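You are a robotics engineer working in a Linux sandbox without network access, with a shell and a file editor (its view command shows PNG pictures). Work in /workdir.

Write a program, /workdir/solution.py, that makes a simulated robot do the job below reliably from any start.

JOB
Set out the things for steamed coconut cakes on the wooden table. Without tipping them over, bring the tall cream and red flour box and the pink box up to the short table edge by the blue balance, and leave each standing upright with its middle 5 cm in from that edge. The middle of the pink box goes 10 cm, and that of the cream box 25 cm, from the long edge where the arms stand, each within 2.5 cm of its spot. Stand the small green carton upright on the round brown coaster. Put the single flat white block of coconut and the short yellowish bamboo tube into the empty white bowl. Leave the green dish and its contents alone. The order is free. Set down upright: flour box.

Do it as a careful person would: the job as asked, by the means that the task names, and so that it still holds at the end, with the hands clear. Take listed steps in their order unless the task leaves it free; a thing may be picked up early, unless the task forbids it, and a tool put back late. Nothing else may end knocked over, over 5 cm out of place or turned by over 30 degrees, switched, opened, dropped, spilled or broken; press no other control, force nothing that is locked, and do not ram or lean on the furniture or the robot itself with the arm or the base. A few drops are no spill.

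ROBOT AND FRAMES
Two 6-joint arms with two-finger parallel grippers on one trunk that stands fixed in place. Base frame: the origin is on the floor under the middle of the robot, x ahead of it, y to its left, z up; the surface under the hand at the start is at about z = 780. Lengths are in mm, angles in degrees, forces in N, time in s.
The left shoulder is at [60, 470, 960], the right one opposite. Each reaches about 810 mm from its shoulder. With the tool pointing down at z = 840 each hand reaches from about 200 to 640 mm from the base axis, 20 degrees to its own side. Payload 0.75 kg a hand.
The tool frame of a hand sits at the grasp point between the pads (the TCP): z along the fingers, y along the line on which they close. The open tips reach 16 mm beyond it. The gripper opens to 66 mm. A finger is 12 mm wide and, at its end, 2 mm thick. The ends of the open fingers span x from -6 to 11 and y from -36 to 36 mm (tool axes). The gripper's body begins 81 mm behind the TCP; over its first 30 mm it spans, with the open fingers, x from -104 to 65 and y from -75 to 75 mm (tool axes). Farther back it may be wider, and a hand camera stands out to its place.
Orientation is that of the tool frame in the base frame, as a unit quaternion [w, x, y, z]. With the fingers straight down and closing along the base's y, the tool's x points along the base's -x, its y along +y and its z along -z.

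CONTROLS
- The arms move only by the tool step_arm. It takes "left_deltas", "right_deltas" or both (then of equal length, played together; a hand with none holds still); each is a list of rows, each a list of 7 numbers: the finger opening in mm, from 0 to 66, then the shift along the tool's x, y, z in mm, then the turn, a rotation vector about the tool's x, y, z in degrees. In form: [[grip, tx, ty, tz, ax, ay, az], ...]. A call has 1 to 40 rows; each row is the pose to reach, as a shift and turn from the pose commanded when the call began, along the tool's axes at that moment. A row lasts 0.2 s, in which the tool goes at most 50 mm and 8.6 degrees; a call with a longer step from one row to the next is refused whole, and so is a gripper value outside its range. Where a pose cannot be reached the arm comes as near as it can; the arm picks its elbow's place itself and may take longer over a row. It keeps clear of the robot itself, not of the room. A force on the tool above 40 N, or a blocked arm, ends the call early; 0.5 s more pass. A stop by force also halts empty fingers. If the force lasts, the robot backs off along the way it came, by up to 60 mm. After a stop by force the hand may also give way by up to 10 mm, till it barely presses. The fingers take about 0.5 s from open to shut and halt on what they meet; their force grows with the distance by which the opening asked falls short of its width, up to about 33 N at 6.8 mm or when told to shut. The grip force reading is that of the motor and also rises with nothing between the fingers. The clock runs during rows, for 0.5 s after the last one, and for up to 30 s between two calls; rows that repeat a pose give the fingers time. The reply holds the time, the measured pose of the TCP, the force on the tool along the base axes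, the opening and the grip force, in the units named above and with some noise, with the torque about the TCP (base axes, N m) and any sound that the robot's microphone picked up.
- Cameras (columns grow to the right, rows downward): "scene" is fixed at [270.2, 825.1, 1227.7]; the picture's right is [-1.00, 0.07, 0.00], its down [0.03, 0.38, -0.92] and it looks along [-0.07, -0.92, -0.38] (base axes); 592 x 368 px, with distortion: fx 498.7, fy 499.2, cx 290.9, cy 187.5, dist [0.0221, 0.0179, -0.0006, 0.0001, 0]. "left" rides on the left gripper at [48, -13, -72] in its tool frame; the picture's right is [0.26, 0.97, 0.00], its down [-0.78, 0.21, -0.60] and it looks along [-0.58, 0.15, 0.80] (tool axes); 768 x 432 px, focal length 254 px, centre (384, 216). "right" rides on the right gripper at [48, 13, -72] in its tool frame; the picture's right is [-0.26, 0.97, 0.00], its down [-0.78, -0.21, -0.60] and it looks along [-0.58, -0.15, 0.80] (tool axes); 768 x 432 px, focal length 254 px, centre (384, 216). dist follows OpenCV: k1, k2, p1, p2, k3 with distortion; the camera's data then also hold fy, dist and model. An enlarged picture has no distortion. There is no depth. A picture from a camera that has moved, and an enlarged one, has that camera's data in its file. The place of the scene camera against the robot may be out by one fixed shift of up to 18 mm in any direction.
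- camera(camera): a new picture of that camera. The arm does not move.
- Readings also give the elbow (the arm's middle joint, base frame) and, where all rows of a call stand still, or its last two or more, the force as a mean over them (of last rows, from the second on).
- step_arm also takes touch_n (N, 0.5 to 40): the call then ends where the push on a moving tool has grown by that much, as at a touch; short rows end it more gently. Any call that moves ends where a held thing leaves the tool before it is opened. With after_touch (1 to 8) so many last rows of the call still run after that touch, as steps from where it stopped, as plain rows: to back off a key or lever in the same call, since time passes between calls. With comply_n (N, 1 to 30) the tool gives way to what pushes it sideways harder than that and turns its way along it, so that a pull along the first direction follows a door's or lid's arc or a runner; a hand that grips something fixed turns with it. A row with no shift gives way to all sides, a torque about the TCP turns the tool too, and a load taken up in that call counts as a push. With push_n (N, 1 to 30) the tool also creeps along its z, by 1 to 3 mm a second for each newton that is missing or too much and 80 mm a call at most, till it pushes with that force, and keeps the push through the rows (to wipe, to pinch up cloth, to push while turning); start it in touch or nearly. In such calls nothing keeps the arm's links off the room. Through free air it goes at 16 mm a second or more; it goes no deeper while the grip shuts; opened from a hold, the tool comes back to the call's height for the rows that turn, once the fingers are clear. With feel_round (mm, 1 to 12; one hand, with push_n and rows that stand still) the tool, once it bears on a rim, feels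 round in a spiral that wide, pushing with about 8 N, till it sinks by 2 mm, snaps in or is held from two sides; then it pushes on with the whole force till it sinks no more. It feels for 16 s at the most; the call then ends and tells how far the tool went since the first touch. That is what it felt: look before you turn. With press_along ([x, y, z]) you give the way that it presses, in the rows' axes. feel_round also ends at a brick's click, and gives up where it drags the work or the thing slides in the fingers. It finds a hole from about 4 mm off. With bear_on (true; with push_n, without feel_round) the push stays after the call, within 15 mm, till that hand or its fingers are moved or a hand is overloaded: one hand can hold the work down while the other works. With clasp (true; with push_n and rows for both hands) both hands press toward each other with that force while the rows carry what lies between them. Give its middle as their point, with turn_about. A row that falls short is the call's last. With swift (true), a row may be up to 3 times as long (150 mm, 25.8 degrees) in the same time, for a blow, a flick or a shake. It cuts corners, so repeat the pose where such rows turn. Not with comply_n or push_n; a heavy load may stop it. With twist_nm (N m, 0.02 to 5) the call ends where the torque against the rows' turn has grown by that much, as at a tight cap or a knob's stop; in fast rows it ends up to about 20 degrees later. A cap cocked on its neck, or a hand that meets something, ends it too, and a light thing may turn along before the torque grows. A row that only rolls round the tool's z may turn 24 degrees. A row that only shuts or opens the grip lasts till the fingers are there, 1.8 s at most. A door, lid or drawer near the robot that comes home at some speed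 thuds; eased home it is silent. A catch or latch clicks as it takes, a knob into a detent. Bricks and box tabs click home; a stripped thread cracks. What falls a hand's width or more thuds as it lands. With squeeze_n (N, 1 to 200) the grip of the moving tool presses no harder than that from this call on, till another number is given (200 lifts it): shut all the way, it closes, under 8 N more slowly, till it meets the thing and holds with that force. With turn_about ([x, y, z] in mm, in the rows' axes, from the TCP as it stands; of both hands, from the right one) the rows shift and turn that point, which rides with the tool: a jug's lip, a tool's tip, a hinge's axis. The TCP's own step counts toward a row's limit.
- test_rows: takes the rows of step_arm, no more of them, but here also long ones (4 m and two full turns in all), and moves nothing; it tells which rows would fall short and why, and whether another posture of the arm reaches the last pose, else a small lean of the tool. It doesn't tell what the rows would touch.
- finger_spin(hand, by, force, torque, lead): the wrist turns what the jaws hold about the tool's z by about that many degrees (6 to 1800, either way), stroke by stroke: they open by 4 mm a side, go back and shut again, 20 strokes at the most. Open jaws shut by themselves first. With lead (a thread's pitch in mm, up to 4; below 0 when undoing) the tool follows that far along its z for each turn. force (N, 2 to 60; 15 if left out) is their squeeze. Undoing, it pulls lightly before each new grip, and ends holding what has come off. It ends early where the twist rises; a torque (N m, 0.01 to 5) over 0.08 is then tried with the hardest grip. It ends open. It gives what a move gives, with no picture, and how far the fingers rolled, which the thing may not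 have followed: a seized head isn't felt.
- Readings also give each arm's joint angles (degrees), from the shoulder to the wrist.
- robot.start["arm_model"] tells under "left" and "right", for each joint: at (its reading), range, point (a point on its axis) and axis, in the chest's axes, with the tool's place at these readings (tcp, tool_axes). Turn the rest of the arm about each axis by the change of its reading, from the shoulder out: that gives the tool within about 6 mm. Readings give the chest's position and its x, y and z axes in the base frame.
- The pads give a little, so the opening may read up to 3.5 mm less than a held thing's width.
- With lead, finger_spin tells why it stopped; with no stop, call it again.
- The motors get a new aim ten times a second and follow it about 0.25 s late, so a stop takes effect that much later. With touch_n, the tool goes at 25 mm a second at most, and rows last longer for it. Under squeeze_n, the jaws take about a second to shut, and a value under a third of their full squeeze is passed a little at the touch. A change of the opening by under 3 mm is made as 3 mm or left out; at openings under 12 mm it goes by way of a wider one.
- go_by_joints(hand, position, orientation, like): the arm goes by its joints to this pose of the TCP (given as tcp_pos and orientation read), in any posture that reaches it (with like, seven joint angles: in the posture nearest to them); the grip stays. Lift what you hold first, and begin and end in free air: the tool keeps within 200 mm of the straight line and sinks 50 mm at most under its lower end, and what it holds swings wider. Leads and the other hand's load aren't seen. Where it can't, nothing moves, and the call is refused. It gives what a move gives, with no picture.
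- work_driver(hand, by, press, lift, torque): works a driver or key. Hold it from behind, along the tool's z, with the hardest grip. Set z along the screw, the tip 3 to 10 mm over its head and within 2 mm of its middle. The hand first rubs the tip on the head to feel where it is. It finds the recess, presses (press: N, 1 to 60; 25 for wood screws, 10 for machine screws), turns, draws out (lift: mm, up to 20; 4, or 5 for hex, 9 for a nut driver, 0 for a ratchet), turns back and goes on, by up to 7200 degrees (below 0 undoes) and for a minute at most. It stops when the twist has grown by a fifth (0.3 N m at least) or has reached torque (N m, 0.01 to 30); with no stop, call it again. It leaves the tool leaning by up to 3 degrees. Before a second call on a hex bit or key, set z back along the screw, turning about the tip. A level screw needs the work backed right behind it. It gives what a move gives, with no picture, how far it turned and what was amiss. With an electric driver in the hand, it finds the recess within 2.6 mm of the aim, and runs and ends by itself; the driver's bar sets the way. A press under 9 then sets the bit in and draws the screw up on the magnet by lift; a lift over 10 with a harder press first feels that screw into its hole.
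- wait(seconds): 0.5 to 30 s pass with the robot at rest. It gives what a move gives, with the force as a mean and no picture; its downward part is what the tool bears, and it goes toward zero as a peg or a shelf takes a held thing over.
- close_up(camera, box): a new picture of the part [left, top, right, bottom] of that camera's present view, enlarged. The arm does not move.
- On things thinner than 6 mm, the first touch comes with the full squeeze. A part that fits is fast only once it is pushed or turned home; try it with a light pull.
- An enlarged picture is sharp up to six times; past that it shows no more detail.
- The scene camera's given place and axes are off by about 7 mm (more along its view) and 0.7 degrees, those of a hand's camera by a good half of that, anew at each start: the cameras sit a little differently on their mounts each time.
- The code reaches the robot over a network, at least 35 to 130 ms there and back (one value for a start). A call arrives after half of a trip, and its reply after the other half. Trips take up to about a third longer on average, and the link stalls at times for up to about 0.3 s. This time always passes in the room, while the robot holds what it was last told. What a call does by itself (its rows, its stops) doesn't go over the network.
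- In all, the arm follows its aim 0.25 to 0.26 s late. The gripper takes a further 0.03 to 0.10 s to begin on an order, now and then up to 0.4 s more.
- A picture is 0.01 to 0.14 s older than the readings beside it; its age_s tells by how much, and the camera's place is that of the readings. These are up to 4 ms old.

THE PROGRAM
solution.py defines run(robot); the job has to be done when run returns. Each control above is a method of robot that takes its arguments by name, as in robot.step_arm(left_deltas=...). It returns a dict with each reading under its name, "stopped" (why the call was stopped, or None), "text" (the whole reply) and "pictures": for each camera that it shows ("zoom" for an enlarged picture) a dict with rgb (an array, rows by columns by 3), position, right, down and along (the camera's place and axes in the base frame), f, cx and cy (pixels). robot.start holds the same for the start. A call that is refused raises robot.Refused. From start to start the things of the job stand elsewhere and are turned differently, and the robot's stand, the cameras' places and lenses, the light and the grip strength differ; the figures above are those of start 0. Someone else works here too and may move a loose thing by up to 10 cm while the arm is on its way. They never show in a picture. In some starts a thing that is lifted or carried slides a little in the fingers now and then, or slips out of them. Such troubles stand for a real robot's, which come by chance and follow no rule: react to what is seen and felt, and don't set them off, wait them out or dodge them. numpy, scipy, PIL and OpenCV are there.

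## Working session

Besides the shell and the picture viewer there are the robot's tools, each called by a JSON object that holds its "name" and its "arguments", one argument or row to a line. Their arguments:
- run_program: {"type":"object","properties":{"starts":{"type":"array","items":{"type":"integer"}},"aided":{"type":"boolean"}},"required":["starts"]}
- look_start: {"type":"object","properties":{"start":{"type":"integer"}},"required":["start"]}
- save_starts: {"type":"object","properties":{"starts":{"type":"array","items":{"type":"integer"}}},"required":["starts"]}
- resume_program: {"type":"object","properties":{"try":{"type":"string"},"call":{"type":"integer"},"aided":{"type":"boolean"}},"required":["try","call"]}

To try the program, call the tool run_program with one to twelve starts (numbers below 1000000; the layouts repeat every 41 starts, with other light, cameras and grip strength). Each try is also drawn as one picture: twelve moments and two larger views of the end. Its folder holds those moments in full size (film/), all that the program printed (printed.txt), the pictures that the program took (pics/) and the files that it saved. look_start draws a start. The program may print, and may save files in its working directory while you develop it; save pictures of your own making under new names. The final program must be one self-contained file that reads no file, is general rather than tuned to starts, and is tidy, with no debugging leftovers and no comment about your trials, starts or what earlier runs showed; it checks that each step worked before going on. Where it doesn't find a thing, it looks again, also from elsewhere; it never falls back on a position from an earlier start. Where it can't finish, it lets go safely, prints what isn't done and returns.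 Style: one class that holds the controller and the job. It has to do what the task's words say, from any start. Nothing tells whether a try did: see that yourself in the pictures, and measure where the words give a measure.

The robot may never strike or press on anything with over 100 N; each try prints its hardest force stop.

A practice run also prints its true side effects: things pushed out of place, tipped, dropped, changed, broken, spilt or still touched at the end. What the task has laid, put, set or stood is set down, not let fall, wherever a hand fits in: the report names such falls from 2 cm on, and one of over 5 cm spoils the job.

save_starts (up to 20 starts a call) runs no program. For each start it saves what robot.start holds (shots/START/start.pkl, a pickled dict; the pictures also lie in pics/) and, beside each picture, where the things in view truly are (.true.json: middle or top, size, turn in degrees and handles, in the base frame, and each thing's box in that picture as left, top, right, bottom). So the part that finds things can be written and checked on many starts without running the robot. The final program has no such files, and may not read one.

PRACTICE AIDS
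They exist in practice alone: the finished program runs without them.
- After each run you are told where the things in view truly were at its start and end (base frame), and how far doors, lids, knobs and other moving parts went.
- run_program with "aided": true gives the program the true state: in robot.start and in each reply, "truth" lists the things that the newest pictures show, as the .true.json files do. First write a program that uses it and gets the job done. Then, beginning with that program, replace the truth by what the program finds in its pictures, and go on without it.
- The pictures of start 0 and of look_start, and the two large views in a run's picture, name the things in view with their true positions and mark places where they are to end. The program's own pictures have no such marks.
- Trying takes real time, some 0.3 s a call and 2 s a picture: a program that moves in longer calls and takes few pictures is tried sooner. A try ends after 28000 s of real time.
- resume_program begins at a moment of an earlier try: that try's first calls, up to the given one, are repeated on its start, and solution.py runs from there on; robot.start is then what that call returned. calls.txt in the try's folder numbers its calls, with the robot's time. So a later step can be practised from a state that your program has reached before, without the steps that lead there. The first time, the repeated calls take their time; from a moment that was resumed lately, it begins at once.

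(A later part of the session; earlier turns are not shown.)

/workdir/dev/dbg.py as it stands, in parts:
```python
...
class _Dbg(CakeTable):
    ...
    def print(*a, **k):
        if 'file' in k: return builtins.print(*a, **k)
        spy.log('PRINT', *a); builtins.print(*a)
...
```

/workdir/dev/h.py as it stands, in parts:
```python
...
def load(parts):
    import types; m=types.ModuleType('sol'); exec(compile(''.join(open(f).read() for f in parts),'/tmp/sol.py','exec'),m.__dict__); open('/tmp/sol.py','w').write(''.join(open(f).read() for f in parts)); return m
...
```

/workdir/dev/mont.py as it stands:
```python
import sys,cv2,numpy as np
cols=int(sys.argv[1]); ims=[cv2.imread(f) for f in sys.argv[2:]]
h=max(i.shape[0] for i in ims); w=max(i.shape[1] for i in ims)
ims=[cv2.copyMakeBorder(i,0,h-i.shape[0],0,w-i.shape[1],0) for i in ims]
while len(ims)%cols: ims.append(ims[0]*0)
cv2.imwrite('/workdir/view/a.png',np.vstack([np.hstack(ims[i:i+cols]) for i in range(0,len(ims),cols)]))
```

```bash
cd /workdir; for s in 1 2 3 4 5 6; do echo == $s; grep -A16 'PICK carton' runs/009_start$s/log.txt | grep -E 'PICK carton|grip 0|lowered|TEXT|STOP' | head -3| cut -c1-130; done; echo; grep -A14 'PICK carton' runs/009_start6/log.txt | cut -c1-200; echo; sed -n '/PICK coconut/,$p' runs/009_start2/log.txt | cut -c1-200; grep -h -B2 -A3 MOVED runs/009_start[15]/log.txt | cut -c1-200
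```

```text
== 1
[78 93] PICK carton right [ 497.3 -268.2  864.6   15.4   15. ] -> [ 349.8 -266.2  870.8   15.4   15. ] coaster w35.0 c3
[87 106]   grip 0 -> 34.7 20.0 [ 499.2 -268.2  863.2   14.9   15. ]
[101 120]   lowered [ 1.2  1.3 -1.4  0.3  0.7] [0.3, -1.1, 2.9]
== 2
[101 120] PICK carton right [ 581.3 -252.1  864.9   93.     5. ] -> [ 344.2 -224.1  871.    78.     5. ] coaster w55.0 c12
[113 136]   grip 0 -> 54.6 22.1 [ 581.1 -251.2  864.1   93.4    4.9]
[130 154]   lowered [ 2.2  1.5  4.6 -0.1  0.8] [1.8, 2.8, 6.9]
== 3
[78 97] PICK carton right [627.5 -80.6 862.   -6.2  50. ] -> [ 320.7 -122.8  868.2   23.8   50. ] coaster w35.0 c9
[90 112]   grip 0 -> 34.6 19.5 [633.3 -79.5 863.1  -4.3  50.2]
[109 131]   lowered [ 0.6  0.8 -2.3 -0.1  0.1] [-1.8, -3.8, 5.4]
== 4
[82 96] PICK carton right [ 516.8 -169.3  864.9  108.4    0. ] -> [ 276.4 -216.9  871.1   78.4    0. ] coaster w35.0 c4
[98 116]   grip 0 -> 34.6 19.5 [ 516.5 -168.5  861.5  107.8    0. ]
[116 134]   lowered [ 2.2  2.2 -0.7  0.1  0.5] [-0.8, -1.6, 11.3]
== 5
[79 103] PICK carton right [ 465.1 -176.5  864.9   93.6    0. ] -> [ 288.1 -165.7  871.1   78.6    0. ] coaster w35.0 c2
[91 120]   grip 0 -> 34.8 20.0 [ 466.  -176.3  863.7   94.     0.3]
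[105 135]   lowered [ 0.9  1.  -1.4 -0.1  0.7] [0.4, 1.6, 7.6]
== 6
[84 103] PICK carton right [ 520.9 -245.4  864.6  -52.8   15. ] -> [ 472.2 -130.7  870.8    7.2   15. ] coaster w35.0 c4
[96 118]   grip 0 -> 34.7 19.5 [ 520.2 -246.7  861.9  -53.3   15.2]
[113 136]   lowered [ 2.1  0.3 -0.2  0.3  0.9] [7.4, 6.1, 7.1]

[84 103] PICK carton right [ 520.9 -245.4  864.6  -52.8   15. ] -> [ 472.2 -130.7  870.8    7.2   15. ] coaster w35.0 c4
[87 108]   look r [ 471.  -283.2 1004.3  -25.9    6.7] res [ 0.  -0.   0.5 -0.  -0.4 -0. ] | carton err[-1.4 -1.2 -0.2]/0  | cart1.0:0.94 
[90 111]   look r [ 508.4 -226.1  951.5  -53.1   15.1] res [ 0.5 -0.3  0.1  0.1 -0.4 -0. ] | carton err[-1.  -0.8 -0.3]/-0  | cart1.0:0.95 
[93 114]   look r [ 513.2 -233.2  920.   -53.3   15.2] res [ 0.5 -0.2  0.3  0.1 -0.4 -0. ] | carton err[-0.9 -0.8 -0.3]/-0  | cart1.0:0.97 
[96 118]   grip 0 -> 34.7 19.5 [ 520.2 -246.7  861.9  -53.3   15.2]
[100 124]   look r [ 492.5 -229.   883.3  -31.9   15. ] res [ 1.1  0.5  0.5  0.1 -0.2  0. ] | coaster err[-1.8 -1.3 -0.2] | held err[-0.7 -0.6  0.1]/0 w34.7 |  
[103 127]   look r [ 476.2 -187.   893.4  -10.6   15. ] res [-0.1  0.7  0.6  0.1 -0.2 -0. ] | coaster err[-1.9  1.3 -0.2] | held err[-1.8  0.7  1.2]/0 w34.7 | coas0.4:0.99 
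[106 130]   look r [ 474.1 -132.5  884.3    7.3   15.1] res [ 0.   0.4 -0.3  0.1 -0.3 -0. ] | coaster err[-2.1  1.3 -0.2] | held err[-0.8  1.6  0.1]/0 TILT1 w34.7 | bowl0.3:0.58 dish0.2:0.38 coas0.5:0
[113 136]   lowered [ 2.1  0.3 -0.2  0.3  0.9] [7.4, 6.1, 7.1]
[114 137]   grip 51.0 -> 50.8 0.0 [ 473.4 -128.9  867.3    7.4   15.4]
[116 141]   grip 66.0 -> 65.7 0.0 [ 448.7 -131.5  963.5    7.8   16. ]
[118 142]   look r [ 448.9 -131.7  963.5    7.8   15.5] res [ 0.1  0.1 -0.6 -0.1  0.1 -0. ] | carton err[-1.4 -0.4 -0.1]/-0  | cart1.0:0.92 
[118 142] PICK coconut left [270.1 204.  799.3  22.8 -10. ] -> [424.7  28.8 814.4  37.8 -10. ] bowl w40.0 c12
[122 152]   look l [257.1 270.4 990.2  11.5  -7. ] res [-0.4 -0.1  0.3  0.   0.  -0. ] | coconut err[-2.7 -0.  -0.1]/1  | coco1.0:0.88 
[125 155]   look l [278.1 205.5 859.1  22.7 -10.2] res [-0.2  0.   0.6  0.   0.1 -0.1] | coconut err[-2.4 -0.6 -0.2]/0  | dish0.2:0.50 coco1.0:0.94 

[135 161] PICK coconut right [292.8 105.  799.1  38.   15. ] -> [462.3 -52.5 814.2  38.   15. ] bowl w40.0 c11
[138 168]   look r [312.7 -69.6 908.5  58.4   9.9] res [-0.1  0.1 -1.4 -0.1  0.1 -0. ] | coconut err[-2.2 -0.8 -0.1]/1  |  
[141 171]   look r [281.3  94.7 855.   38.1  14.5] res [ 0.1 -0.9 -1.  -0.4  0.2 -0.1] | coconut err[-1.1 -1.  -0.1]/0  | coco1.0:0.82 
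[144 174]   look r [290.4 103.1 825.4  37.4  15.5] res [ 0.5 -0.6 -0.8 -0.3  0.2 -0.1] | coconut err[-0.5 -0.8 -0.2]/1  | coco1.0:0.89 
[147 178]   grip 0 -> 39.5 12.8 [294.2 106.  800.   37.4  15. ]
[151 184]   look r [369.   24.4 892.8  46.1  15.4] res [-1.2 -0.7  0.1  0.   0.2 -0.1] | bowl err[ 0.8 -1.1 -0.3] | held err[-2.2 -1.7  0.6]/0 w39.5 | bowl0.6:0.93 
[154 188]   look r [462.5 -51.8 887.7  38.2  15.2] res [ 0.1 -0.3 -1.  -0.   0.1 -0. ] | bowl err[-1.  -0.6 -0.3] | held err[-1.6 -1.  -1.5]/0 w39.5 | bowl0.4:1.00 coco1.0:0.67 
[162 195]   lowered [ 1.1  1.2 -1.5 -0.   0.6] [-6.7, -5.0, 6.0]
[163 197]   grip 56.0 -> 55.4 0.2 [462.7 -49.9 814.   38.1  15.5]
[165 200]   grip 66.0 -> 65.5 0.1 [439.1 -65.5 911.   38.5  15.6]
[167 201]   look r [438.4 -64.3 911.4  38.5  15.7] res [-0.6  1.  -0.8 -0.   0.  -0.1] | coconut err[-2.9 -0.3  0. ]/-0  |  
[167 201] PICK tube right [281.4 -39.4 837.1  60.   10. ] -> [463.8 -53.5 867.9  60.   10. ] bowl w40.0 c5
[170 209]   look r [277.2 -53.1 912.7  60.1   9.4] res [-0.1  0.5 -1.3 -0.1  0.  -0.1] | tube err[-1.   0.5  0.3]  | tube1.0:0.89 coas0.2:0.49 
[173 212]   look r [276.4 -45.7 877.6  60.1   9.6] res [-0.3  0.4 -1.1 -0.1  0.  -0.1] | tube err[-1.6  0.4  0.3]  | tube1.0:0.87 coas0.2:0.55 
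[176 217]   grip 0 -> 35.1 12.8 [281.4 -41.  834.7  59.5  10. ]
[180 222]   look r [343.9 -52.4 923.6  62.7  10. ] res [-1.8 -0.5  1.  -0.3  0.1 -0. ] | bowl err[ 0.4 -1.4 -0.3] | held err[-0.8  0.3 27.3] TILT8 w35.1 | bowl0.5:0.93 tube0.9:0.55 
[183 226]   look r [462.5 -52.9 935.3  60.2  10.1] res [ 0.   0.3 -0.1 -0.2  0.1  0.1] | bowl err[-0.4 -0.5 -0.8] | held err[ 1.8  1.8 26. ] TILT9 w35.1 | bowl0.6:0.98 tube0.9:0.41 MOVED ['bowl']
[186 230]   look r [512.8 -57.6 933.1  60.3   9.3] res [-0.2 -0.5 -1.  -0.2  0.1  0.1] | bowl err[-0.   0.  -0.7] | held err[ 2.1  2.9 24.7] TILT9 w35.1 | bowl0.4:0.99 tube0.9:0.54 
[191 236]   lowered [-0.6 -0.1 26.7  0.   0.4] [27.5, 24.2, 0.4]
[192 237]   grip 56.0 -> 55.9 0.1 [510.4 -56.6 892.9  60.2  10.3]
[194 240]   grip 66.0 -> 66.0 0.0 [ 500.4  -72.3 1001.    59.8    9.7]
[196 242]   look r [ 498.9  -73.4 1000.1   59.8    9.7] res [-1.4 -1.4 -1.8 -0.1  0.2  0.1] | tube err[  5.5   8.  -16. ]  | tube0.5:0.81 
[200 249]   look l [ 237.8  203.4 1113.1   -5.7   -3.7] res [-0.6  0.1 -0.2  0.1 -0.1 -0.2] | None   |  
[203 252]   look l [ 246.4   70.7 1111.   -14.9   -1.7] res [-0.5  0.5  0.   0.  -0.  -0. ] | None   | tube0.4:0.24 coco0.4:0.05 
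[207 258]   look r [ 254.6 -130.3 1119.3   14.9   -2.3] res [-0.3  0.3  0.1 -0.   0.1  0. ] | None   | tube0.4:0.36 coco0.3:0.28 
[208 261] END {'pink box': [347.0, -350.0, 845.0], 'flour box': [496.0, -351.0, 870.0], 'carton': [346.0, -221.0, 841.0], 'bowl': [514.0, -53.0, 815.0], 'dish': [657.0, 86.0, 795.0], 'tray': [418.0, 2
[106 125]   look r [ 326.6 -269.5  959.2   16.    15.2] res [-0.3 -0.3 -0.6 -0.1 -0.  -0. ] | carton err[-1.4  1.9 -0.1]/-0  | cart1.0:0.96 
[106 125] PICK coconut right [247.1 -20.4 799.2  68.4 -10. ] -> [ 390.2 -100.1  814.4   68.4  -10. ] bowl w60.0 c21
[109 132]   look r [ 289.  -139.8  907.9   42.3    2.3] res [ 0.   0.1 -0.6 -0.2  0.3 -0.1] | coconut err[-1.3  1.  -0.2]/-1  | coco0.4:0.92 MOVED ['bowl']
[109 132] PRINT Planning anew: something has been moved.
[109 132] PICK coconut right [247.2 -20.7 799.2  68.4 -10. ] -> [ 476.9 -141.6  814.4   53.4  -10. ] bowl w60.0 c22
[112 140]   look r [251.6 -12.2 860.3  68.8 -10.2] res [-0.1 -0.4 -0.4 -0.2  0.  -0.1] | coconut err[-1.6  1.9 -0.3]/-0  | bowl0.4:0.61 coco1.0:0.92 
--
[114 151]   look l [312.8 219.1 977.5 -14.2 -12.5] res [-0.6 -0.3 -0.2  0.1  0.1 -0.1] | coconut err[-0.2  0.2 -0.4]/-0  | coco0.6:0.86 
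[117 155]   look l [388.2 119.4 858.6 -26.1 -19.7] res [-0.7  0.5  0.6 -0.3 -0.1  0.1] | coconut err[ 0.8  0.4 -0.4]/0  | bowl0.2:0.69 coco1.0:0.94 
[120 158]   look l [380.3 129.7 822.4 -26.2 -20.1] res [-0.5  0.1  0.3 -0.1 -0.1 -0.1] | coconut err[-0.3  1.2 -0. ]/-1  | coco0.4:0.86 MOVED ['coconut']
[120 158] PRINT Planning anew: something has been moved.
[120 158] PICK coconut left [ 293.5  131.2  799.2 -112.7   15. ] -> [430.7 -35.9 814.2 -67.7  15. ] bowl w60.0 c22
[123 166]   look l [357.6 137.5 855.1 -71.1  -7.3] res [-0.1 -0.7 -0.3 -0.   0.  -0. ] | coconut err[ 1.4 -0.3 -0. ]/-0  | coco0.8:0.87 
```

```bash
cd /workdir; python3 - <<'E'
import pickle
for s,a,b in ((6,94,116),(2,175,192)):
    T=pickle.load(open(f'runs/009_start{s}/tape.pkl','rb'))
    for i,(k,kw,o) in enumerate(T,1):
        if a<=i<=b and k!='camera': print(i,k[:4],o['right_gripper_width'],o['right_gripper_force'],o['right_tcp_pos'],o['right_force'],[l for l in o['text'].split('\n') if not l.startswith(('left_','right_','chest','clock'))], [(e['centre'],e['tilt']) for e in o.get('truth',[]) if e['name'] in('bamboo tube','egg bowl')] if s==2 else '')
E
python3 dev/mont.py 2 runs/009_start2/o173.jpg runs/009_start2/o180.jpg runs/009_start2/o183.jpg runs/009_start2/o196.jpg
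```

```text
94 step 66.1 0.1 [515.1, -239.1, 896.1] [2.1, 1.8, 5.2] ["right joints allow a turn about the tool's z of: [80.0, -260.0]"] 
95 step 66.1 0.1 [519.8, -248.0, 861.8] [2.1, 1.8, 4.6] ["right joints allow a turn about the tool's z of: [80.0, -260.0]"] 
96 step 34.7 19.5 [520.3, -249.4, 859.9] [6.1, 3.9, 7.1] ["right joints allow a turn about the tool's z of: [80.0, -260.0]"] 
97 step 34.7 19.6 [520.9, -248.6, 880.8] [1.3, 0.7, -10.5] ["right joints allow a turn about the tool's z of: [80.0, -260.0]"] 
98 step 34.7 20.0 [492.5, -233.3, 881.1] [17.6, 11.4, -5.3] ["right joints allow a turn about the tool's z of: [100.0, -240.0]"] 
99 wait 34.7 19.8 [492.0, -232.9, 881.1] [17.5, 11.9, -6.1] [] 
101 step 34.7 19.5 [477.2, -192.4, 891.8] [-13.4, -10.3, -2.7] ["right joints allow a turn about the tool's z of: [120.0, -220.0]"] 
102 wait 34.7 19.6 [477.4, -191.5, 891.4] [-13.2, -10.1, -1.6] [] 
104 step 34.7 20.2 [475.6, -137.4, 883.7] [-13.6, -11.5, -0.5] ["right joints allow a turn about the tool's z of: [130.0, -210.0]"] 
105 wait 34.7 19.3 [475.8, -137.0, 883.8] [-12.2, -11.0, 0.1] [] 
107 step 34.7 19.9 [475.4, -132.2, 886.3] [-14.2, -12.8, -2.2] ["right joints allow a turn about the tool's z of: [130.0, -210.0]"] 
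108 step 34.7 19.8 [474.5, -130.4, 881.8] [1.9, 1.2, 3.1] ["right joints allow a turn about the tool's z of: [130.0, -210.0]"] 
109 step 34.7 19.8 [474.6, -132.5, 877.0] [0.8, 2.5, 4.4] ["right joints allow a turn about the tool's z of: [130.0, -210.0]"] 
110 step 34.7 19.8 [475.1, -133.0, 870.5] [-0.1, 0.5, 3.3] ["right joints allow a turn about the tool's z of: [130.0, -210.0]"] 
111 step 34.7 20.0 [475.8, -133.2, 867.9] [5.2, 4.2, 8.2] ["right joints allow a turn about the tool's z of: [130.0, -210.0]"] 
112 step 34.7 19.8 [476.7, -132.6, 867.5] [7.8, 6.2, 13.1] ["right joints allow a turn about the tool's z of: [130.0, -210.0]"] 
113 step 34.7 19.6 [477.0, -132.4, 867.6] [7.4, 6.1, 7.1] ["right joints allow a turn about the tool's z of: [130.0, -210.0]"] 
114 step 50.8 0.0 [475.3, -133.7, 866.8] [-3.9, -4.1, 1.6] ["right joints allow a turn about the tool's z of: [130.0, -210.0]"] 
115 step 50.8 0.1 [448.8, -135.9, 958.0] [0.5, 1.0, -6.6] ["right joints allow a turn about the tool's z of: [130.0, -210.0]"] 
116 step 65.7 0.0 [449.4, -135.3, 962.8] [-2.0, -2.0, -7.9] ["right joints allow a turn about the tool's z of: [130.0, -210.0]"] 
175 step 65.5 0.0 [278.2, -32.9, 838.8] [-0.2, 1.0, 5.6] ["right joints allow a turn about the tool's z of: [170.0, -180.0]"] [([466.0, -53.0, 816.0], 0), ([283.0, -38.0, 815.0], 0)]
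176 step 35.1 12.8 [279.5, -34.6, 836.7] [0.7, 0.0, 4.3] ["right joints allow a turn about the tool's z of: [170.0, -180.0]"] [([466.0, -53.0, 816.0], 0), ([285.0, -38.0, 815.0], 0)]
177 step 35.1 12.9 [280.2, -35.5, 860.4] [-2.0, -2.5, -9.7] ["right joints allow a turn about the tool's z of: [170.0, -180.0]"] [([466.0, -53.0, 816.0], 0), ([285.0, -39.0, 839.0], 0)]
178 step 35.1 12.6 [344.1, -45.9, 922.2] [-1.9, -2.1, -9.0] ["right joints allow a turn about the tool's z of: [180.0, -160.0]"] [([466.0, -53.0, 816.0], 0), ([346.0, -50.0, 875.0], 8)]
179 wait 35.1 12.1 [344.2, -45.9, 923.8] [-1.5, -1.4, -9.8] [] [([466.0, -53.0, 816.0], 0), ([346.0, -50.0, 877.0], 8)]
181 step 35.1 12.8 [461.2, -47.9, 936.9] [-19.4, -19.2, -5.8] ["right joints allow a turn about the tool's z of: [190.0, -160.0]"] [([514.0, -53.0, 816.0], 0), ([462.0, -52.0, 890.0], 9)]
182 wait 35.1 13.1 [461.9, -47.9, 937.0] [-18.6, -18.9, -5.2] [] [([514.0, -53.0, 816.0], 0), ([462.0, -52.0, 890.0], 9)]
184 step 35.1 12.7 [513.6, -51.5, 941.5] [-22.1, -18.4, -6.4] ["right joints allow a turn about the tool's z of: [190.0, -150.0]"] [([514.0, -53.0, 816.0], 0), ([508.0, -60.0, 882.0], 11)]
185 wait 35.1 12.8 [512.7, -52.0, 935.9] [-19.9, -16.8, -5.9] [] [([514.0, -53.0, 816.0], 0), ([512.0, -58.0, 889.0], 9)]
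187 step 35.1 12.7 [513.4, -50.2, 940.6] [10.1, 7.5, -3.5] ["right joints allow a turn about the tool's z of: [190.0, -150.0]"] [([514.0, -53.0, 816.0], 0), ([512.0, -55.0, 893.0], 9)]
188 step 35.1 13.3 [511.3, -50.6, 896.6] [27.2, 23.7, 3.1] ["right joints allow a turn about the tool's z of: [190.0, -150.0]"] [([514.0, -53.0, 816.0], 0), ([512.0, -55.0, 850.0], 8)]
189 step 35.1 12.7 [512.6, -50.5, 894.9] [-22.9, -22.3, 1.7] ["right joints allow a turn about the tool's z of: [190.0, -150.0]"] [([514.0, -53.0, 816.0], 0), ([513.0, -55.0, 848.0], 8)]
190 step 35.1 12.7 [513.6, -48.7, 895.1] [-24.5, -22.1, 3.8] ["right joints allow a turn about the tool's z of: [190.0, -150.0]"] [([514.0, -53.0, 816.0], 0), ([514.0, -53.0, 848.0], 9)]
191 step 35.1 12.5 [512.1, -50.0, 895.0] [27.5, 24.2, 0.4] ["right joints allow a turn about the tool's z of: [190.0, -150.0]"] [([514.0, -53.0, 816.0], 0), ([513.0, -54.0, 848.0], 8)]
192 step 55.9 0.1 [510.6, -50.9, 895.9] [-3.8, -4.8, -6.9] ["right joints allow a turn about the tool's z of: [190.0, -150.0]"] [([514.0, -53.0, 816.0], 0), ([508.0, -61.0, 846.0], 0)]
```

View /workdir/view/a.png

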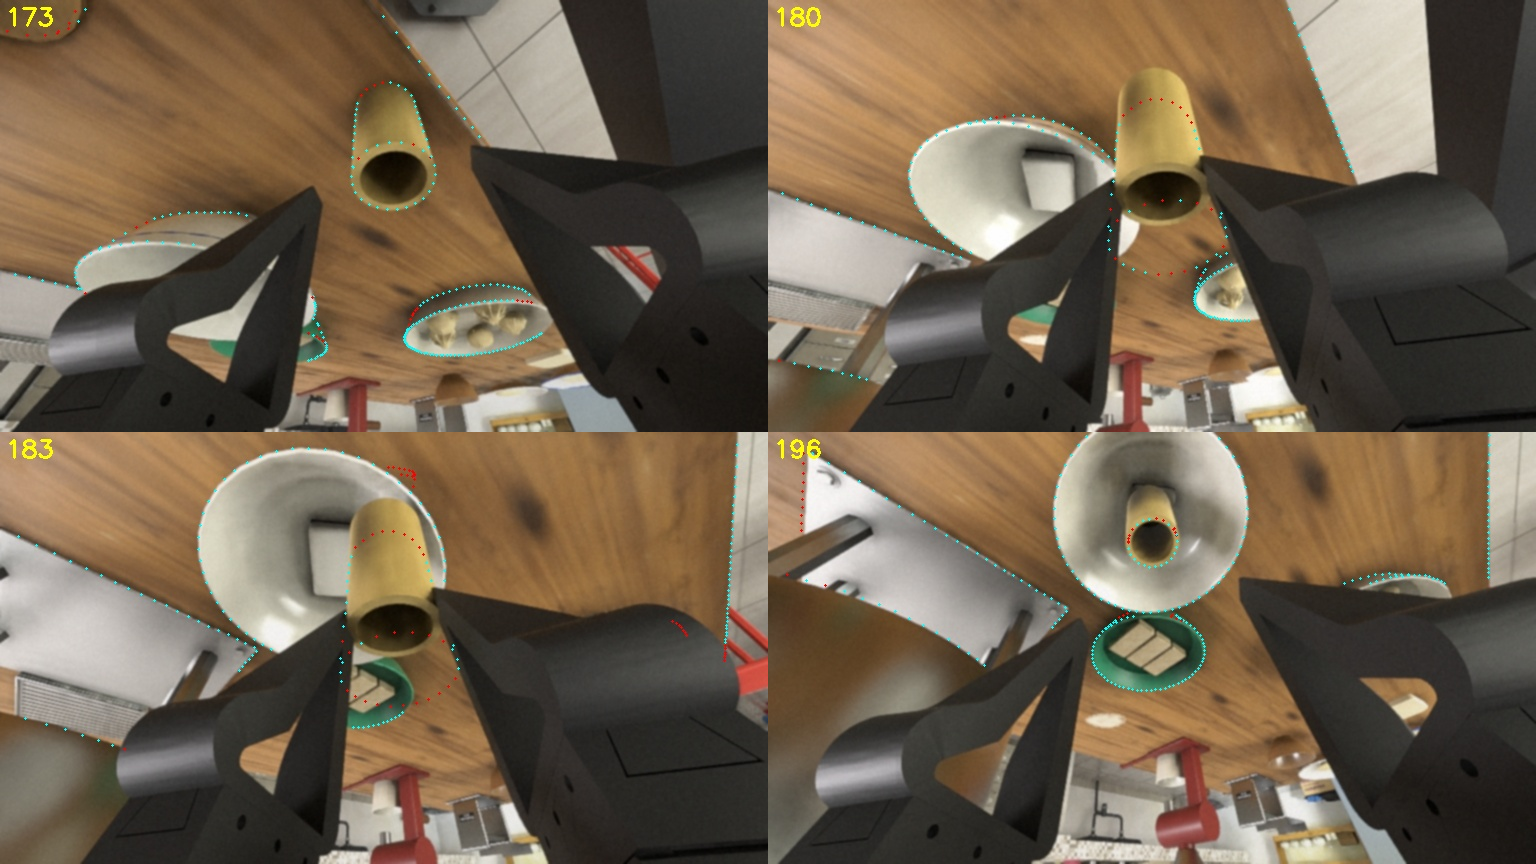

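View /workdir/runs/009_start6/film.png

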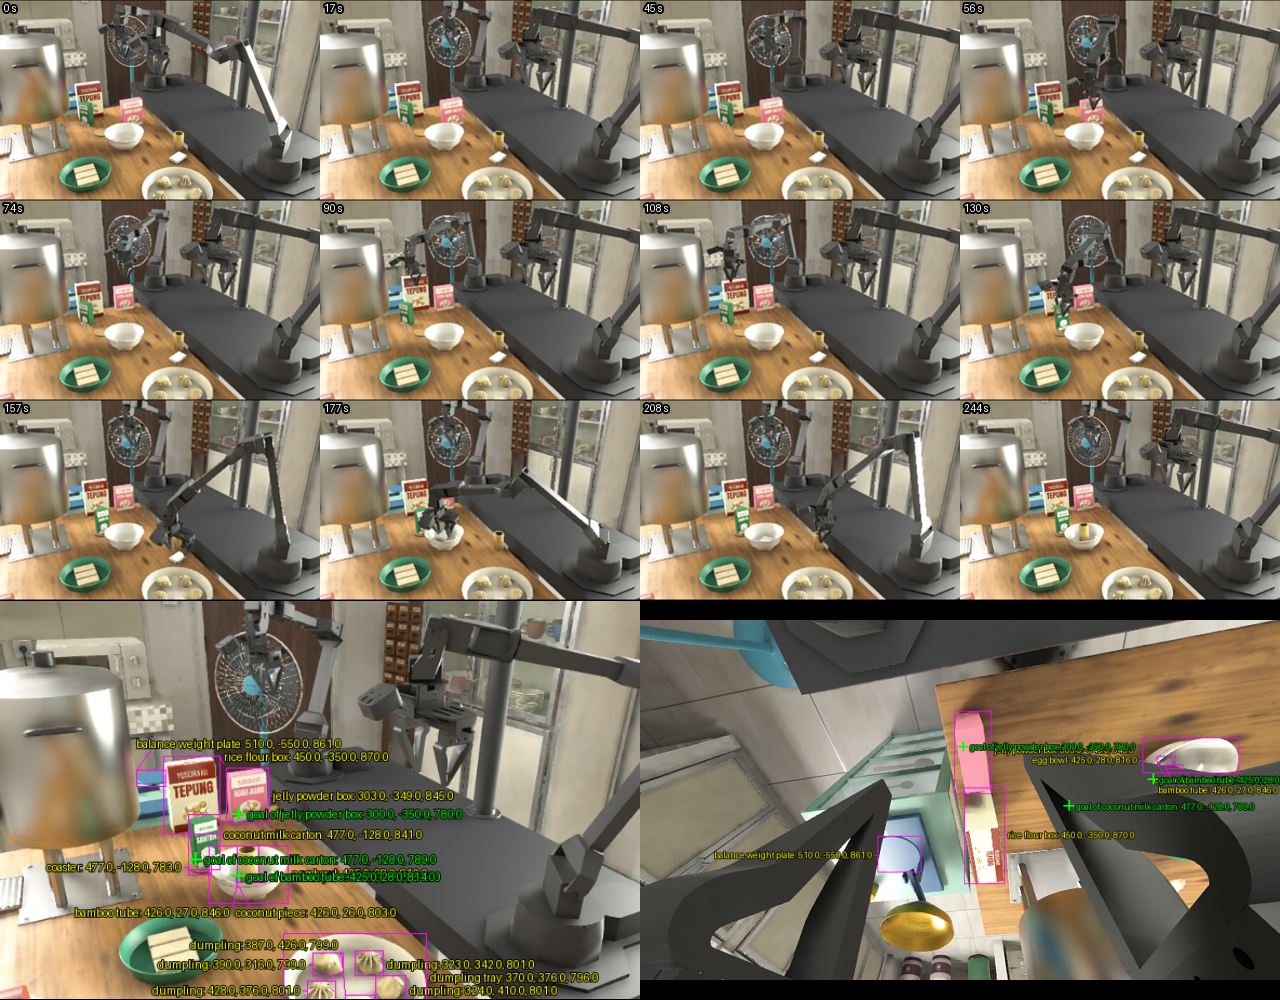

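```bash
cd /workdir; ls runs/009_start6 | grep -v '^o[0-9]'; sed -n 94,98p runs/009_start6/calls.txt | cut -c1-300; python3 - <<'E'
import pickle
for s in (6,5,4,3,1,2):
    T=pickle.load(open(f'runs/009_start{s}/tape.pkl','rb')); last=None; out=[]
    for i,(k,kw,o) in enumerate(T,1):
        if k!='camera' and kw.get('squeeze_n'): side='left' if 'left_deltas' in kw else 'right'; out.append((kw['squeeze_n'],o[side+'_gripper_width'],o[side+'_gripper_force']))
        for e in o.get('truth',[]):
            if e['name']=='coconut milk carton' and s==6:
                c=(e['centre'],e['size'],e['tilt'],[k for k in e if k not in('name','centre','size','yaw','tilt','foot_top_z')])
                if c!=last: print(i,c); last=c
    print(s,out)
E
```

```text
calls.txt
film
film.png
log.txt
pics
printed.txt
solution.py
tape.pkl
94 114.9 s step_arm
95 116.5 s step_arm
96 118.5 s step_arm
97 119.9 s step_arm
98 123.0 s step_arm
1 ([523.0, -246.0, 835.0], [55.0, 35.0, 110.0], 0, [])
96 ([522.0, -246.0, 835.0], [55.0, 35.0, 110.0], 0, [])
97 ([523.0, -246.0, 856.0], [55.0, 35.0, 110.0], 0, [])
98 ([494.0, -230.0, 856.0], [55.0, 35.0, 110.0], 0, [])
99 ([494.0, -229.0, 856.0], [55.0, 35.0, 110.0], 0, [])
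101 ([478.0, -189.0, 866.0], [55.0, 35.0, 110.0], 0, [])
102 ([479.0, -188.0, 865.0], [55.0, 35.0, 110.0], 0, [])
104 ([476.0, -134.0, 857.0], [55.0, 35.0, 110.0], 1, [])
107 ([476.0, -129.0, 859.0], [55.0, 35.0, 110.0], 0, [])
108 ([475.0, -127.0, 855.0], [55.0, 35.0, 110.0], 1, [])
109 ([475.0, -129.0, 850.0], [55.0, 35.0, 110.0], 1, [])
110 ([475.0, -130.0, 843.0], [55.0, 35.0, 110.0], 1, [])
111 ([476.0, -130.0, 841.0], [55.0, 35.0, 110.0], 0, [])
112 ([477.0, -129.0, 841.0], [55.0, 35.0, 110.0], 0, [])
113 ([477.0, -128.0, 841.0], [55.0, 35.0, 110.0], 0, [])
6 [(28, 38.9, 24.9), (32, 49.5, 29.4), (20, 34.7, 19.5), (14, 39.4, 12.8), (14, 35.3, 11.3)]
5 [(28, 38.9, 25.8), (32, 51.8, 29.3), (20, 34.8, 20.0), (14, 59.6, 12.8), (14, 39.6, 12.8)]
4 [(28, 38.9, 25.7), (32, 52.6, 32.1), (20, 34.6, 19.5), (14, 39.6, 11.6), (14, 39.6, 13.1)]
3 [(28, 38.9, 25.5), (32, 50.2, 29.6), (20, 34.6, 19.5), (14, 39.7, 12.6), (14, 34.6, 12.1)]
1 [(28, 38.8, 25.2), (32, 52.1, 31.3), (20, 34.7, 20.0), (14, 59.5, 13.0), (14, 35.0, 11.8)]
2 [(28, 39.0, 21.7), (28, 39.0, 21.7), (32, 53.6, 22.1), (20, 54.6, 22.1), (14, 39.5, 12.8), (14, 35.1, 12.8)]
```

```bash
cd /workdir; cat > solution.py <<'E'
def run(robot):
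    z=[0]*6
    r=robot.step_arm(right_deltas=[[0]+z]*2, squeeze_n=20); print(r['right_gripper_width'], r['right_gripper_force'])
    robot.wait(seconds=3)
    robot.step_arm(right_deltas=[[60]+z]*2)
    robot.step_arm(right_deltas=[[60,0,0,-20*i,0,0,0] for i in range(1,6)])
E
```

```text
(no output)
```

{"name": "resume_program", "arguments": {
  "try": "009_start6",
  "call": 95
}}

```text
start 6: the program ran to its end; ended at 125 s after 4 calls; force stops 0; side effects: carton broken; picture: runs/010_start6/film.png
truly, at the start (base frame, mm): jelly powder box middle [330.0, -147.0, 845.0], turned 0.0 degrees; rice flour box middle [490.0, -323.0, 870.0], turned 0.0 degrees; coconut milk carton middle [523.0, -246.0, 835.0], turned -53.0 degrees; coaster middle [476.0, -129.0, 783.0], turned 156.0 degrees; coconut piece middle [271.0, 204.0, 788.0], turned -158.0 degrees; egg bowl middle [425.0, 28.0, 816.0], turned -84.0 degrees; bamboo tube middle [231.0, 136.0, 815.0], turned -79.0 degrees; dumpling middle [390.0, 316.0, 799.0], turned 0.0 degrees; balance weight plate middle [510.0, -550.0, 861.0], turned to 0.0 degrees (shut 0.0, open 12.0); dumpling middle [323.0, 342.0, 801.0], turned -13.0 degrees; tempeh slice middle [610.0, 130.0, 791.0], turned 0.0 degrees
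truly, at the end (base frame, mm): jelly powder box middle [303.0, -349.0, 845.0], turned 0.0 degrees; rice flour box middle [450.0, -350.0, 870.0], turned 0.0 degrees; coconut milk carton middle [522.0, -246.0, 835.0], turned -53.0 degrees; coaster middle [476.0, -129.0, 783.0], turned 156.0 degrees; coconut piece middle [271.0, 204.0, 788.0], turned -158.0 degrees; egg bowl middle [425.0, 28.0, 816.0], turned -84.0 degrees; bamboo tube middle [231.0, 136.0, 815.0], turned -79.0 degrees; balance weight plate middle [510.0, -550.0, 861.0], turned to 0.0 degrees (shut 0.0, open 12.0); dumpling middle [323.0, 342.0, 801.0], turned -13.0 degrees; dumpling middle [324.0, 410.0, 801.0], turned 85.0 degrees; balance beam middle [620.0, -550.0, 832.0], turned to -0.0 degrees (shut 0.0, open 7.0); dumpling middle [390.0, 316.0, 799.0], turned 0.0 degrees; dumpling tray middle [370.0, 376.0, 796.0], turned 0.0 degrees; dumpling middle [387.0, 426.0, 799.0], turned -28.0 degrees; market balance middle [620.0, -550.0, 802.0], turned 0.0 degrees; dumpling middle [428.0, 376.0, 801.0], turned -22.0 degrees
truly, parts that move: balance weight plate turns from 0 (shut) to 12 (open) degrees: 0 at the start, 0 to 0 on the way, 0 at the end; balance beam turns from 0 (shut) to 7 (open) degrees: -0 at the start, -0 to -0 on the way, -0 at the end; balance goods pan turns from 0 (shut) to 12 (open) degrees: 0 at the start, 0 to 0 on the way, 0 at the end
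34.7 19.3
```

```bash
cd /workdir; cat > solution.py <<'E'
def run(robot):
    robot.step_arm(right_deltas=[[66,0,0,-20*i,0,0,0] for i in range(1,6)])
E
sed -n '/PICK flour/,/PICK carton/p' runs/009_start6/log.txt | cut -c1-170
```

```text
[58 76] PICK flour box right [ 489.7 -324.   932.2   -0.2    0. ] -> [ 448.7 -350.2  932.1   -0.     0. ] table w55.0 c4
[61 79]   look r [ 488.6 -325.9 1028.1   -0.6   -0.2] res [ 0.2  0.3  1.7 -0.  -0.1 -0.2] | flour box err[-1.2 -0.7  0.1]/-0  | flou0.9:0.92 
[64 82]   look r [ 491.2 -322.   991.7   -0.2    0.1] res [ 0.7 -0.2  1.5 -0.  -0.  -0.1] | flour box err[-1.2 -0.9  0. ]/-0  | flou0.9:0.96 
[67 87]   grip 0 -> 49.5 29.4 [ 490.2 -323.2  931.3   -0.4   -0.1]
[71 90]   look r [ 449.8 -348.8  954.4   -0.1    0.1] res [ 0.6 -0.1  0.3  0.1 -0.1  0. ] | table  | held err[-1.4 -0.5 -0.8]/-0 w49.5 | flou0.8:0.61 
[79 97]   lowered [ 0.1 -0.5 -1.  -0.1  0.1] [-7.4, -1.6, -1.5]
[80 98]   grip 66.0 -> 66.1 0.1 [ 449.9 -350.7  930.2   -0.1    0.1]
[82 102]   grip 66.0 -> 66.1 0.0 [ 449.9 -350.9 1024.8   -0.5    0.5]
[84 103]   look r [ 449.  -350.9 1027.5   -0.2    0.5] res [-0.   0.2  0.8 -0.1 -0.  -0.1] | flour box err[-1.4  1.8 -0. ]/1  | flou0.9:0.65 
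[84 103] PICK carton right [ 520.9 -245.4  864.6  -52.8   15. ] -> [ 472.2 -130.7  870.8    7.2   15. ] coaster w35.0 c4
```

{"name": "resume_program", "arguments": {
  "try": "009_start6",
  "call": 95
}}

```text
start 6: the program ran to its end; ended at 118 s after 1 calls; force stops 0; side effects: carton broken; picture: runs/011_start6/film.png
truly, at the start (base frame, mm): jelly powder box middle [330.0, -147.0, 845.0], turned 0.0 degrees; rice flour box middle [490.0, -323.0, 870.0], turned 0.0 degrees; coconut milk carton middle [523.0, -246.0, 835.0], turned -53.0 degrees; coaster middle [476.0, -129.0, 783.0], turned 156.0 degrees; coconut piece middle [271.0, 204.0, 788.0], turned -158.0 degrees; egg bowl middle [425.0, 28.0, 816.0], turned -84.0 degrees; bamboo tube middle [231.0, 136.0, 815.0], turned -79.0 degrees; dumpling middle [390.0, 316.0, 799.0], turned 0.0 degrees; balance weight plate middle [510.0, -550.0, 861.0], turned to 0.0 degrees (shut 0.0, open 12.0); dumpling middle [323.0, 342.0, 801.0], turned -13.0 degrees; tempeh slice middle [610.0, 130.0, 791.0], turned 0.0 degrees
truly, at the end (base frame, mm): jelly powder box middle [303.0, -349.0, 845.0], turned 0.0 degrees; wooden table top [625.0, 350.0, 780.0], turned 0.0 degrees; rice flour box middle [450.0, -350.0, 870.0], turned 0.0 degrees; coconut milk carton middle [523.0, -246.0, 835.0], turned -53.0 degrees; coaster middle [476.0, -129.0, 783.0], turned 156.0 degrees; coconut piece middle [271.0, 204.0, 788.0], turned -158.0 degrees; egg bowl middle [425.0, 28.0, 816.0], turned -84.0 degrees; bamboo tube middle [231.0, 136.0, 815.0], turned -79.0 degrees; balance weight plate middle [510.0, -550.0, 861.0], turned to 0.0 degrees (shut 0.0, open 12.0); dumpling middle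 [323.0, 342.0, 801.0], turned -13.0 degrees; dumpling middle [324.0, 410.0, 801.0], turned 85.0 degrees; balance beam middle [620.0, -550.0, 832.0], turned to -0.0 degrees (shut 0.0, open 7.0); dumpling middle [390.0, 316.0, 799.0], turned 0.0 degrees; dumpling tray middle [370.0, 376.0, 796.0], turned 0.0 degrees; dumpling middle [387.0, 426.0, 799.0], turned -28.0 degrees; market balance middle [620.0, -550.0, 802.0], turned 0.0 degrees
truly, parts that move: balance weight plate turns from 0 (shut) to 12 (open) degrees: 0 at the start, 0 to 0 on the way, 0 at the end; balance beam turns from 0 (shut) to 7 (open) degrees: -0 at the start, -0 to -0 on the way, -0 at the end
```

```bash
cd /workdir; cat > solution.py <<'E'
def run(robot):
    z=[0]*6
    def t(r): return [(e['centre'],e['tilt']) for e in r.get('truth',[]) if e['name']=='rice flour box']
    robot.camera(camera='right')
    for f in (5,7,10,14,18,21):
        r=robot.step_arm(right_deltas=[[0]+z]*2, squeeze_n=f); a=(f,r['right_gripper_width'], r['right_gripper_force'])
        robot.step_arm(right_deltas=[[0,0,0,-10*i,0,0,0] for i in range(1,5)])
        r=robot.wait(seconds=4); print(a,r['right_gripper_width'],r['right_tcp_pos'][2],t(r))
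        robot.step_arm(right_deltas=[[0,0,0,10*i,0,0,0] for i in range(1,5)])
        robot.step_arm(right_deltas=[[66]+z]*2)
    robot.step_arm(right_deltas=[[66,0,0,-20*i,0,0,0] for i in range(1,6)])
E
```

```text
(no output)
```

{"name": "resume_program", "arguments": {
  "try": "009_start6",
  "call": 66,
  "aided": true
}}

```text
start 6: the program ran to its end; ended at 149 s after 32 calls; force stops 0; side effects: none; picture: runs/012_start6/film.png
truly, at the start (base frame, mm): jelly powder box middle [330.0, -147.0, 845.0], turned 0.0 degrees; rice flour box middle [490.0, -323.0, 870.0], turned 0.0 degrees; coconut milk carton middle [523.0, -246.0, 835.0], turned -53.0 degrees; coaster middle [476.0, -129.0, 783.0], turned 156.0 degrees; coconut piece middle [271.0, 204.0, 788.0], turned -158.0 degrees; egg bowl middle [425.0, 28.0, 816.0], turned -84.0 degrees; bamboo tube middle [231.0, 136.0, 815.0], turned -79.0 degrees; dumpling middle [390.0, 316.0, 799.0], turned 0.0 degrees; balance weight plate middle [510.0, -550.0, 861.0], turned to 0.0 degrees (shut 0.0, open 12.0); dumpling middle [323.0, 342.0, 801.0], turned -13.0 degrees; tempeh slice middle [610.0, 130.0, 791.0], turned 0.0 degrees
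truly, at the end (base frame, mm): jelly powder box middle [303.0, -349.0, 845.0], turned 0.0 degrees; rice flour box middle [493.0, -327.0, 870.0], turned -1.0 degrees; coconut milk carton middle [523.0, -246.0, 835.0], turned -53.0 degrees; coaster middle [476.0, -129.0, 783.0], turned 156.0 degrees; coconut piece middle [271.0, 204.0, 788.0], turned -158.0 degrees; egg bowl middle [425.0, 28.0, 816.0], turned -84.0 degrees; bamboo tube middle [231.0, 136.0, 815.0], turned -79.0 degrees; balance weight plate middle [510.0, -550.0, 861.0], turned to 0.0 degrees (shut 0.0, open 12.0); balance beam middle [620.0, -550.0, 832.0], turned to -0.0 degrees (shut 0.0, open 7.0); dumpling middle [323.0, 342.0, 801.0], turned -13.0 degrees; dumpling middle [324.0, 410.0, 801.0], turned 85.0 degrees; balance goods pan middle [730.0, -550.0, 885.0], turned to 0.0 degrees (shut 0.0, open 12.0); market balance middle [620.0, -550.0, 802.0], turned 0.0 degrees; dumpling middle [390.0, 316.0, 799.0], turned 0.0 degrees; dumpling tray middle [370.0, 376.0, 796.0], turned 0.0 degrees; dumpling middle [387.0, 426.0, 799.0], turned -28.0 degrees
truly, parts that move: balance weight plate turns from 0 (shut) to 12 (open) degrees: 0 at the start, 0 to 0 on the way, 0 at the end; balance beam turns from 0 (shut) to 7 (open) degrees: -0 at the start, -0 to -0 on the way, -0 at the end; balance goods pan turns from 0 (shut) to 12 (open) degrees: 0 at the start, 0 to 0 on the way, 0 at the end
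(5, 54.4, 6.9) 54.4 953.0 [([489.0, -326.0, 893.0], 2)]
(7, 54.4, 8.2) 54.4 954.5 [([489.0, -326.0, 896.0], 2)]
(10, 54.2, 8.9) 54.2 952.2 [([490.0, -327.0, 894.0], 2)]
(14, 54.0, 12.6) 54.0 951.6 [([489.0, -326.0, 891.0], 2)]
(18, 53.8, 15.5) 53.8 954.2 [([491.0, -326.0, 897.0], 2)]
(21, 53.6, 18.8) 53.6 953.6 [([491.0, -327.0, 897.0], 2)]
```

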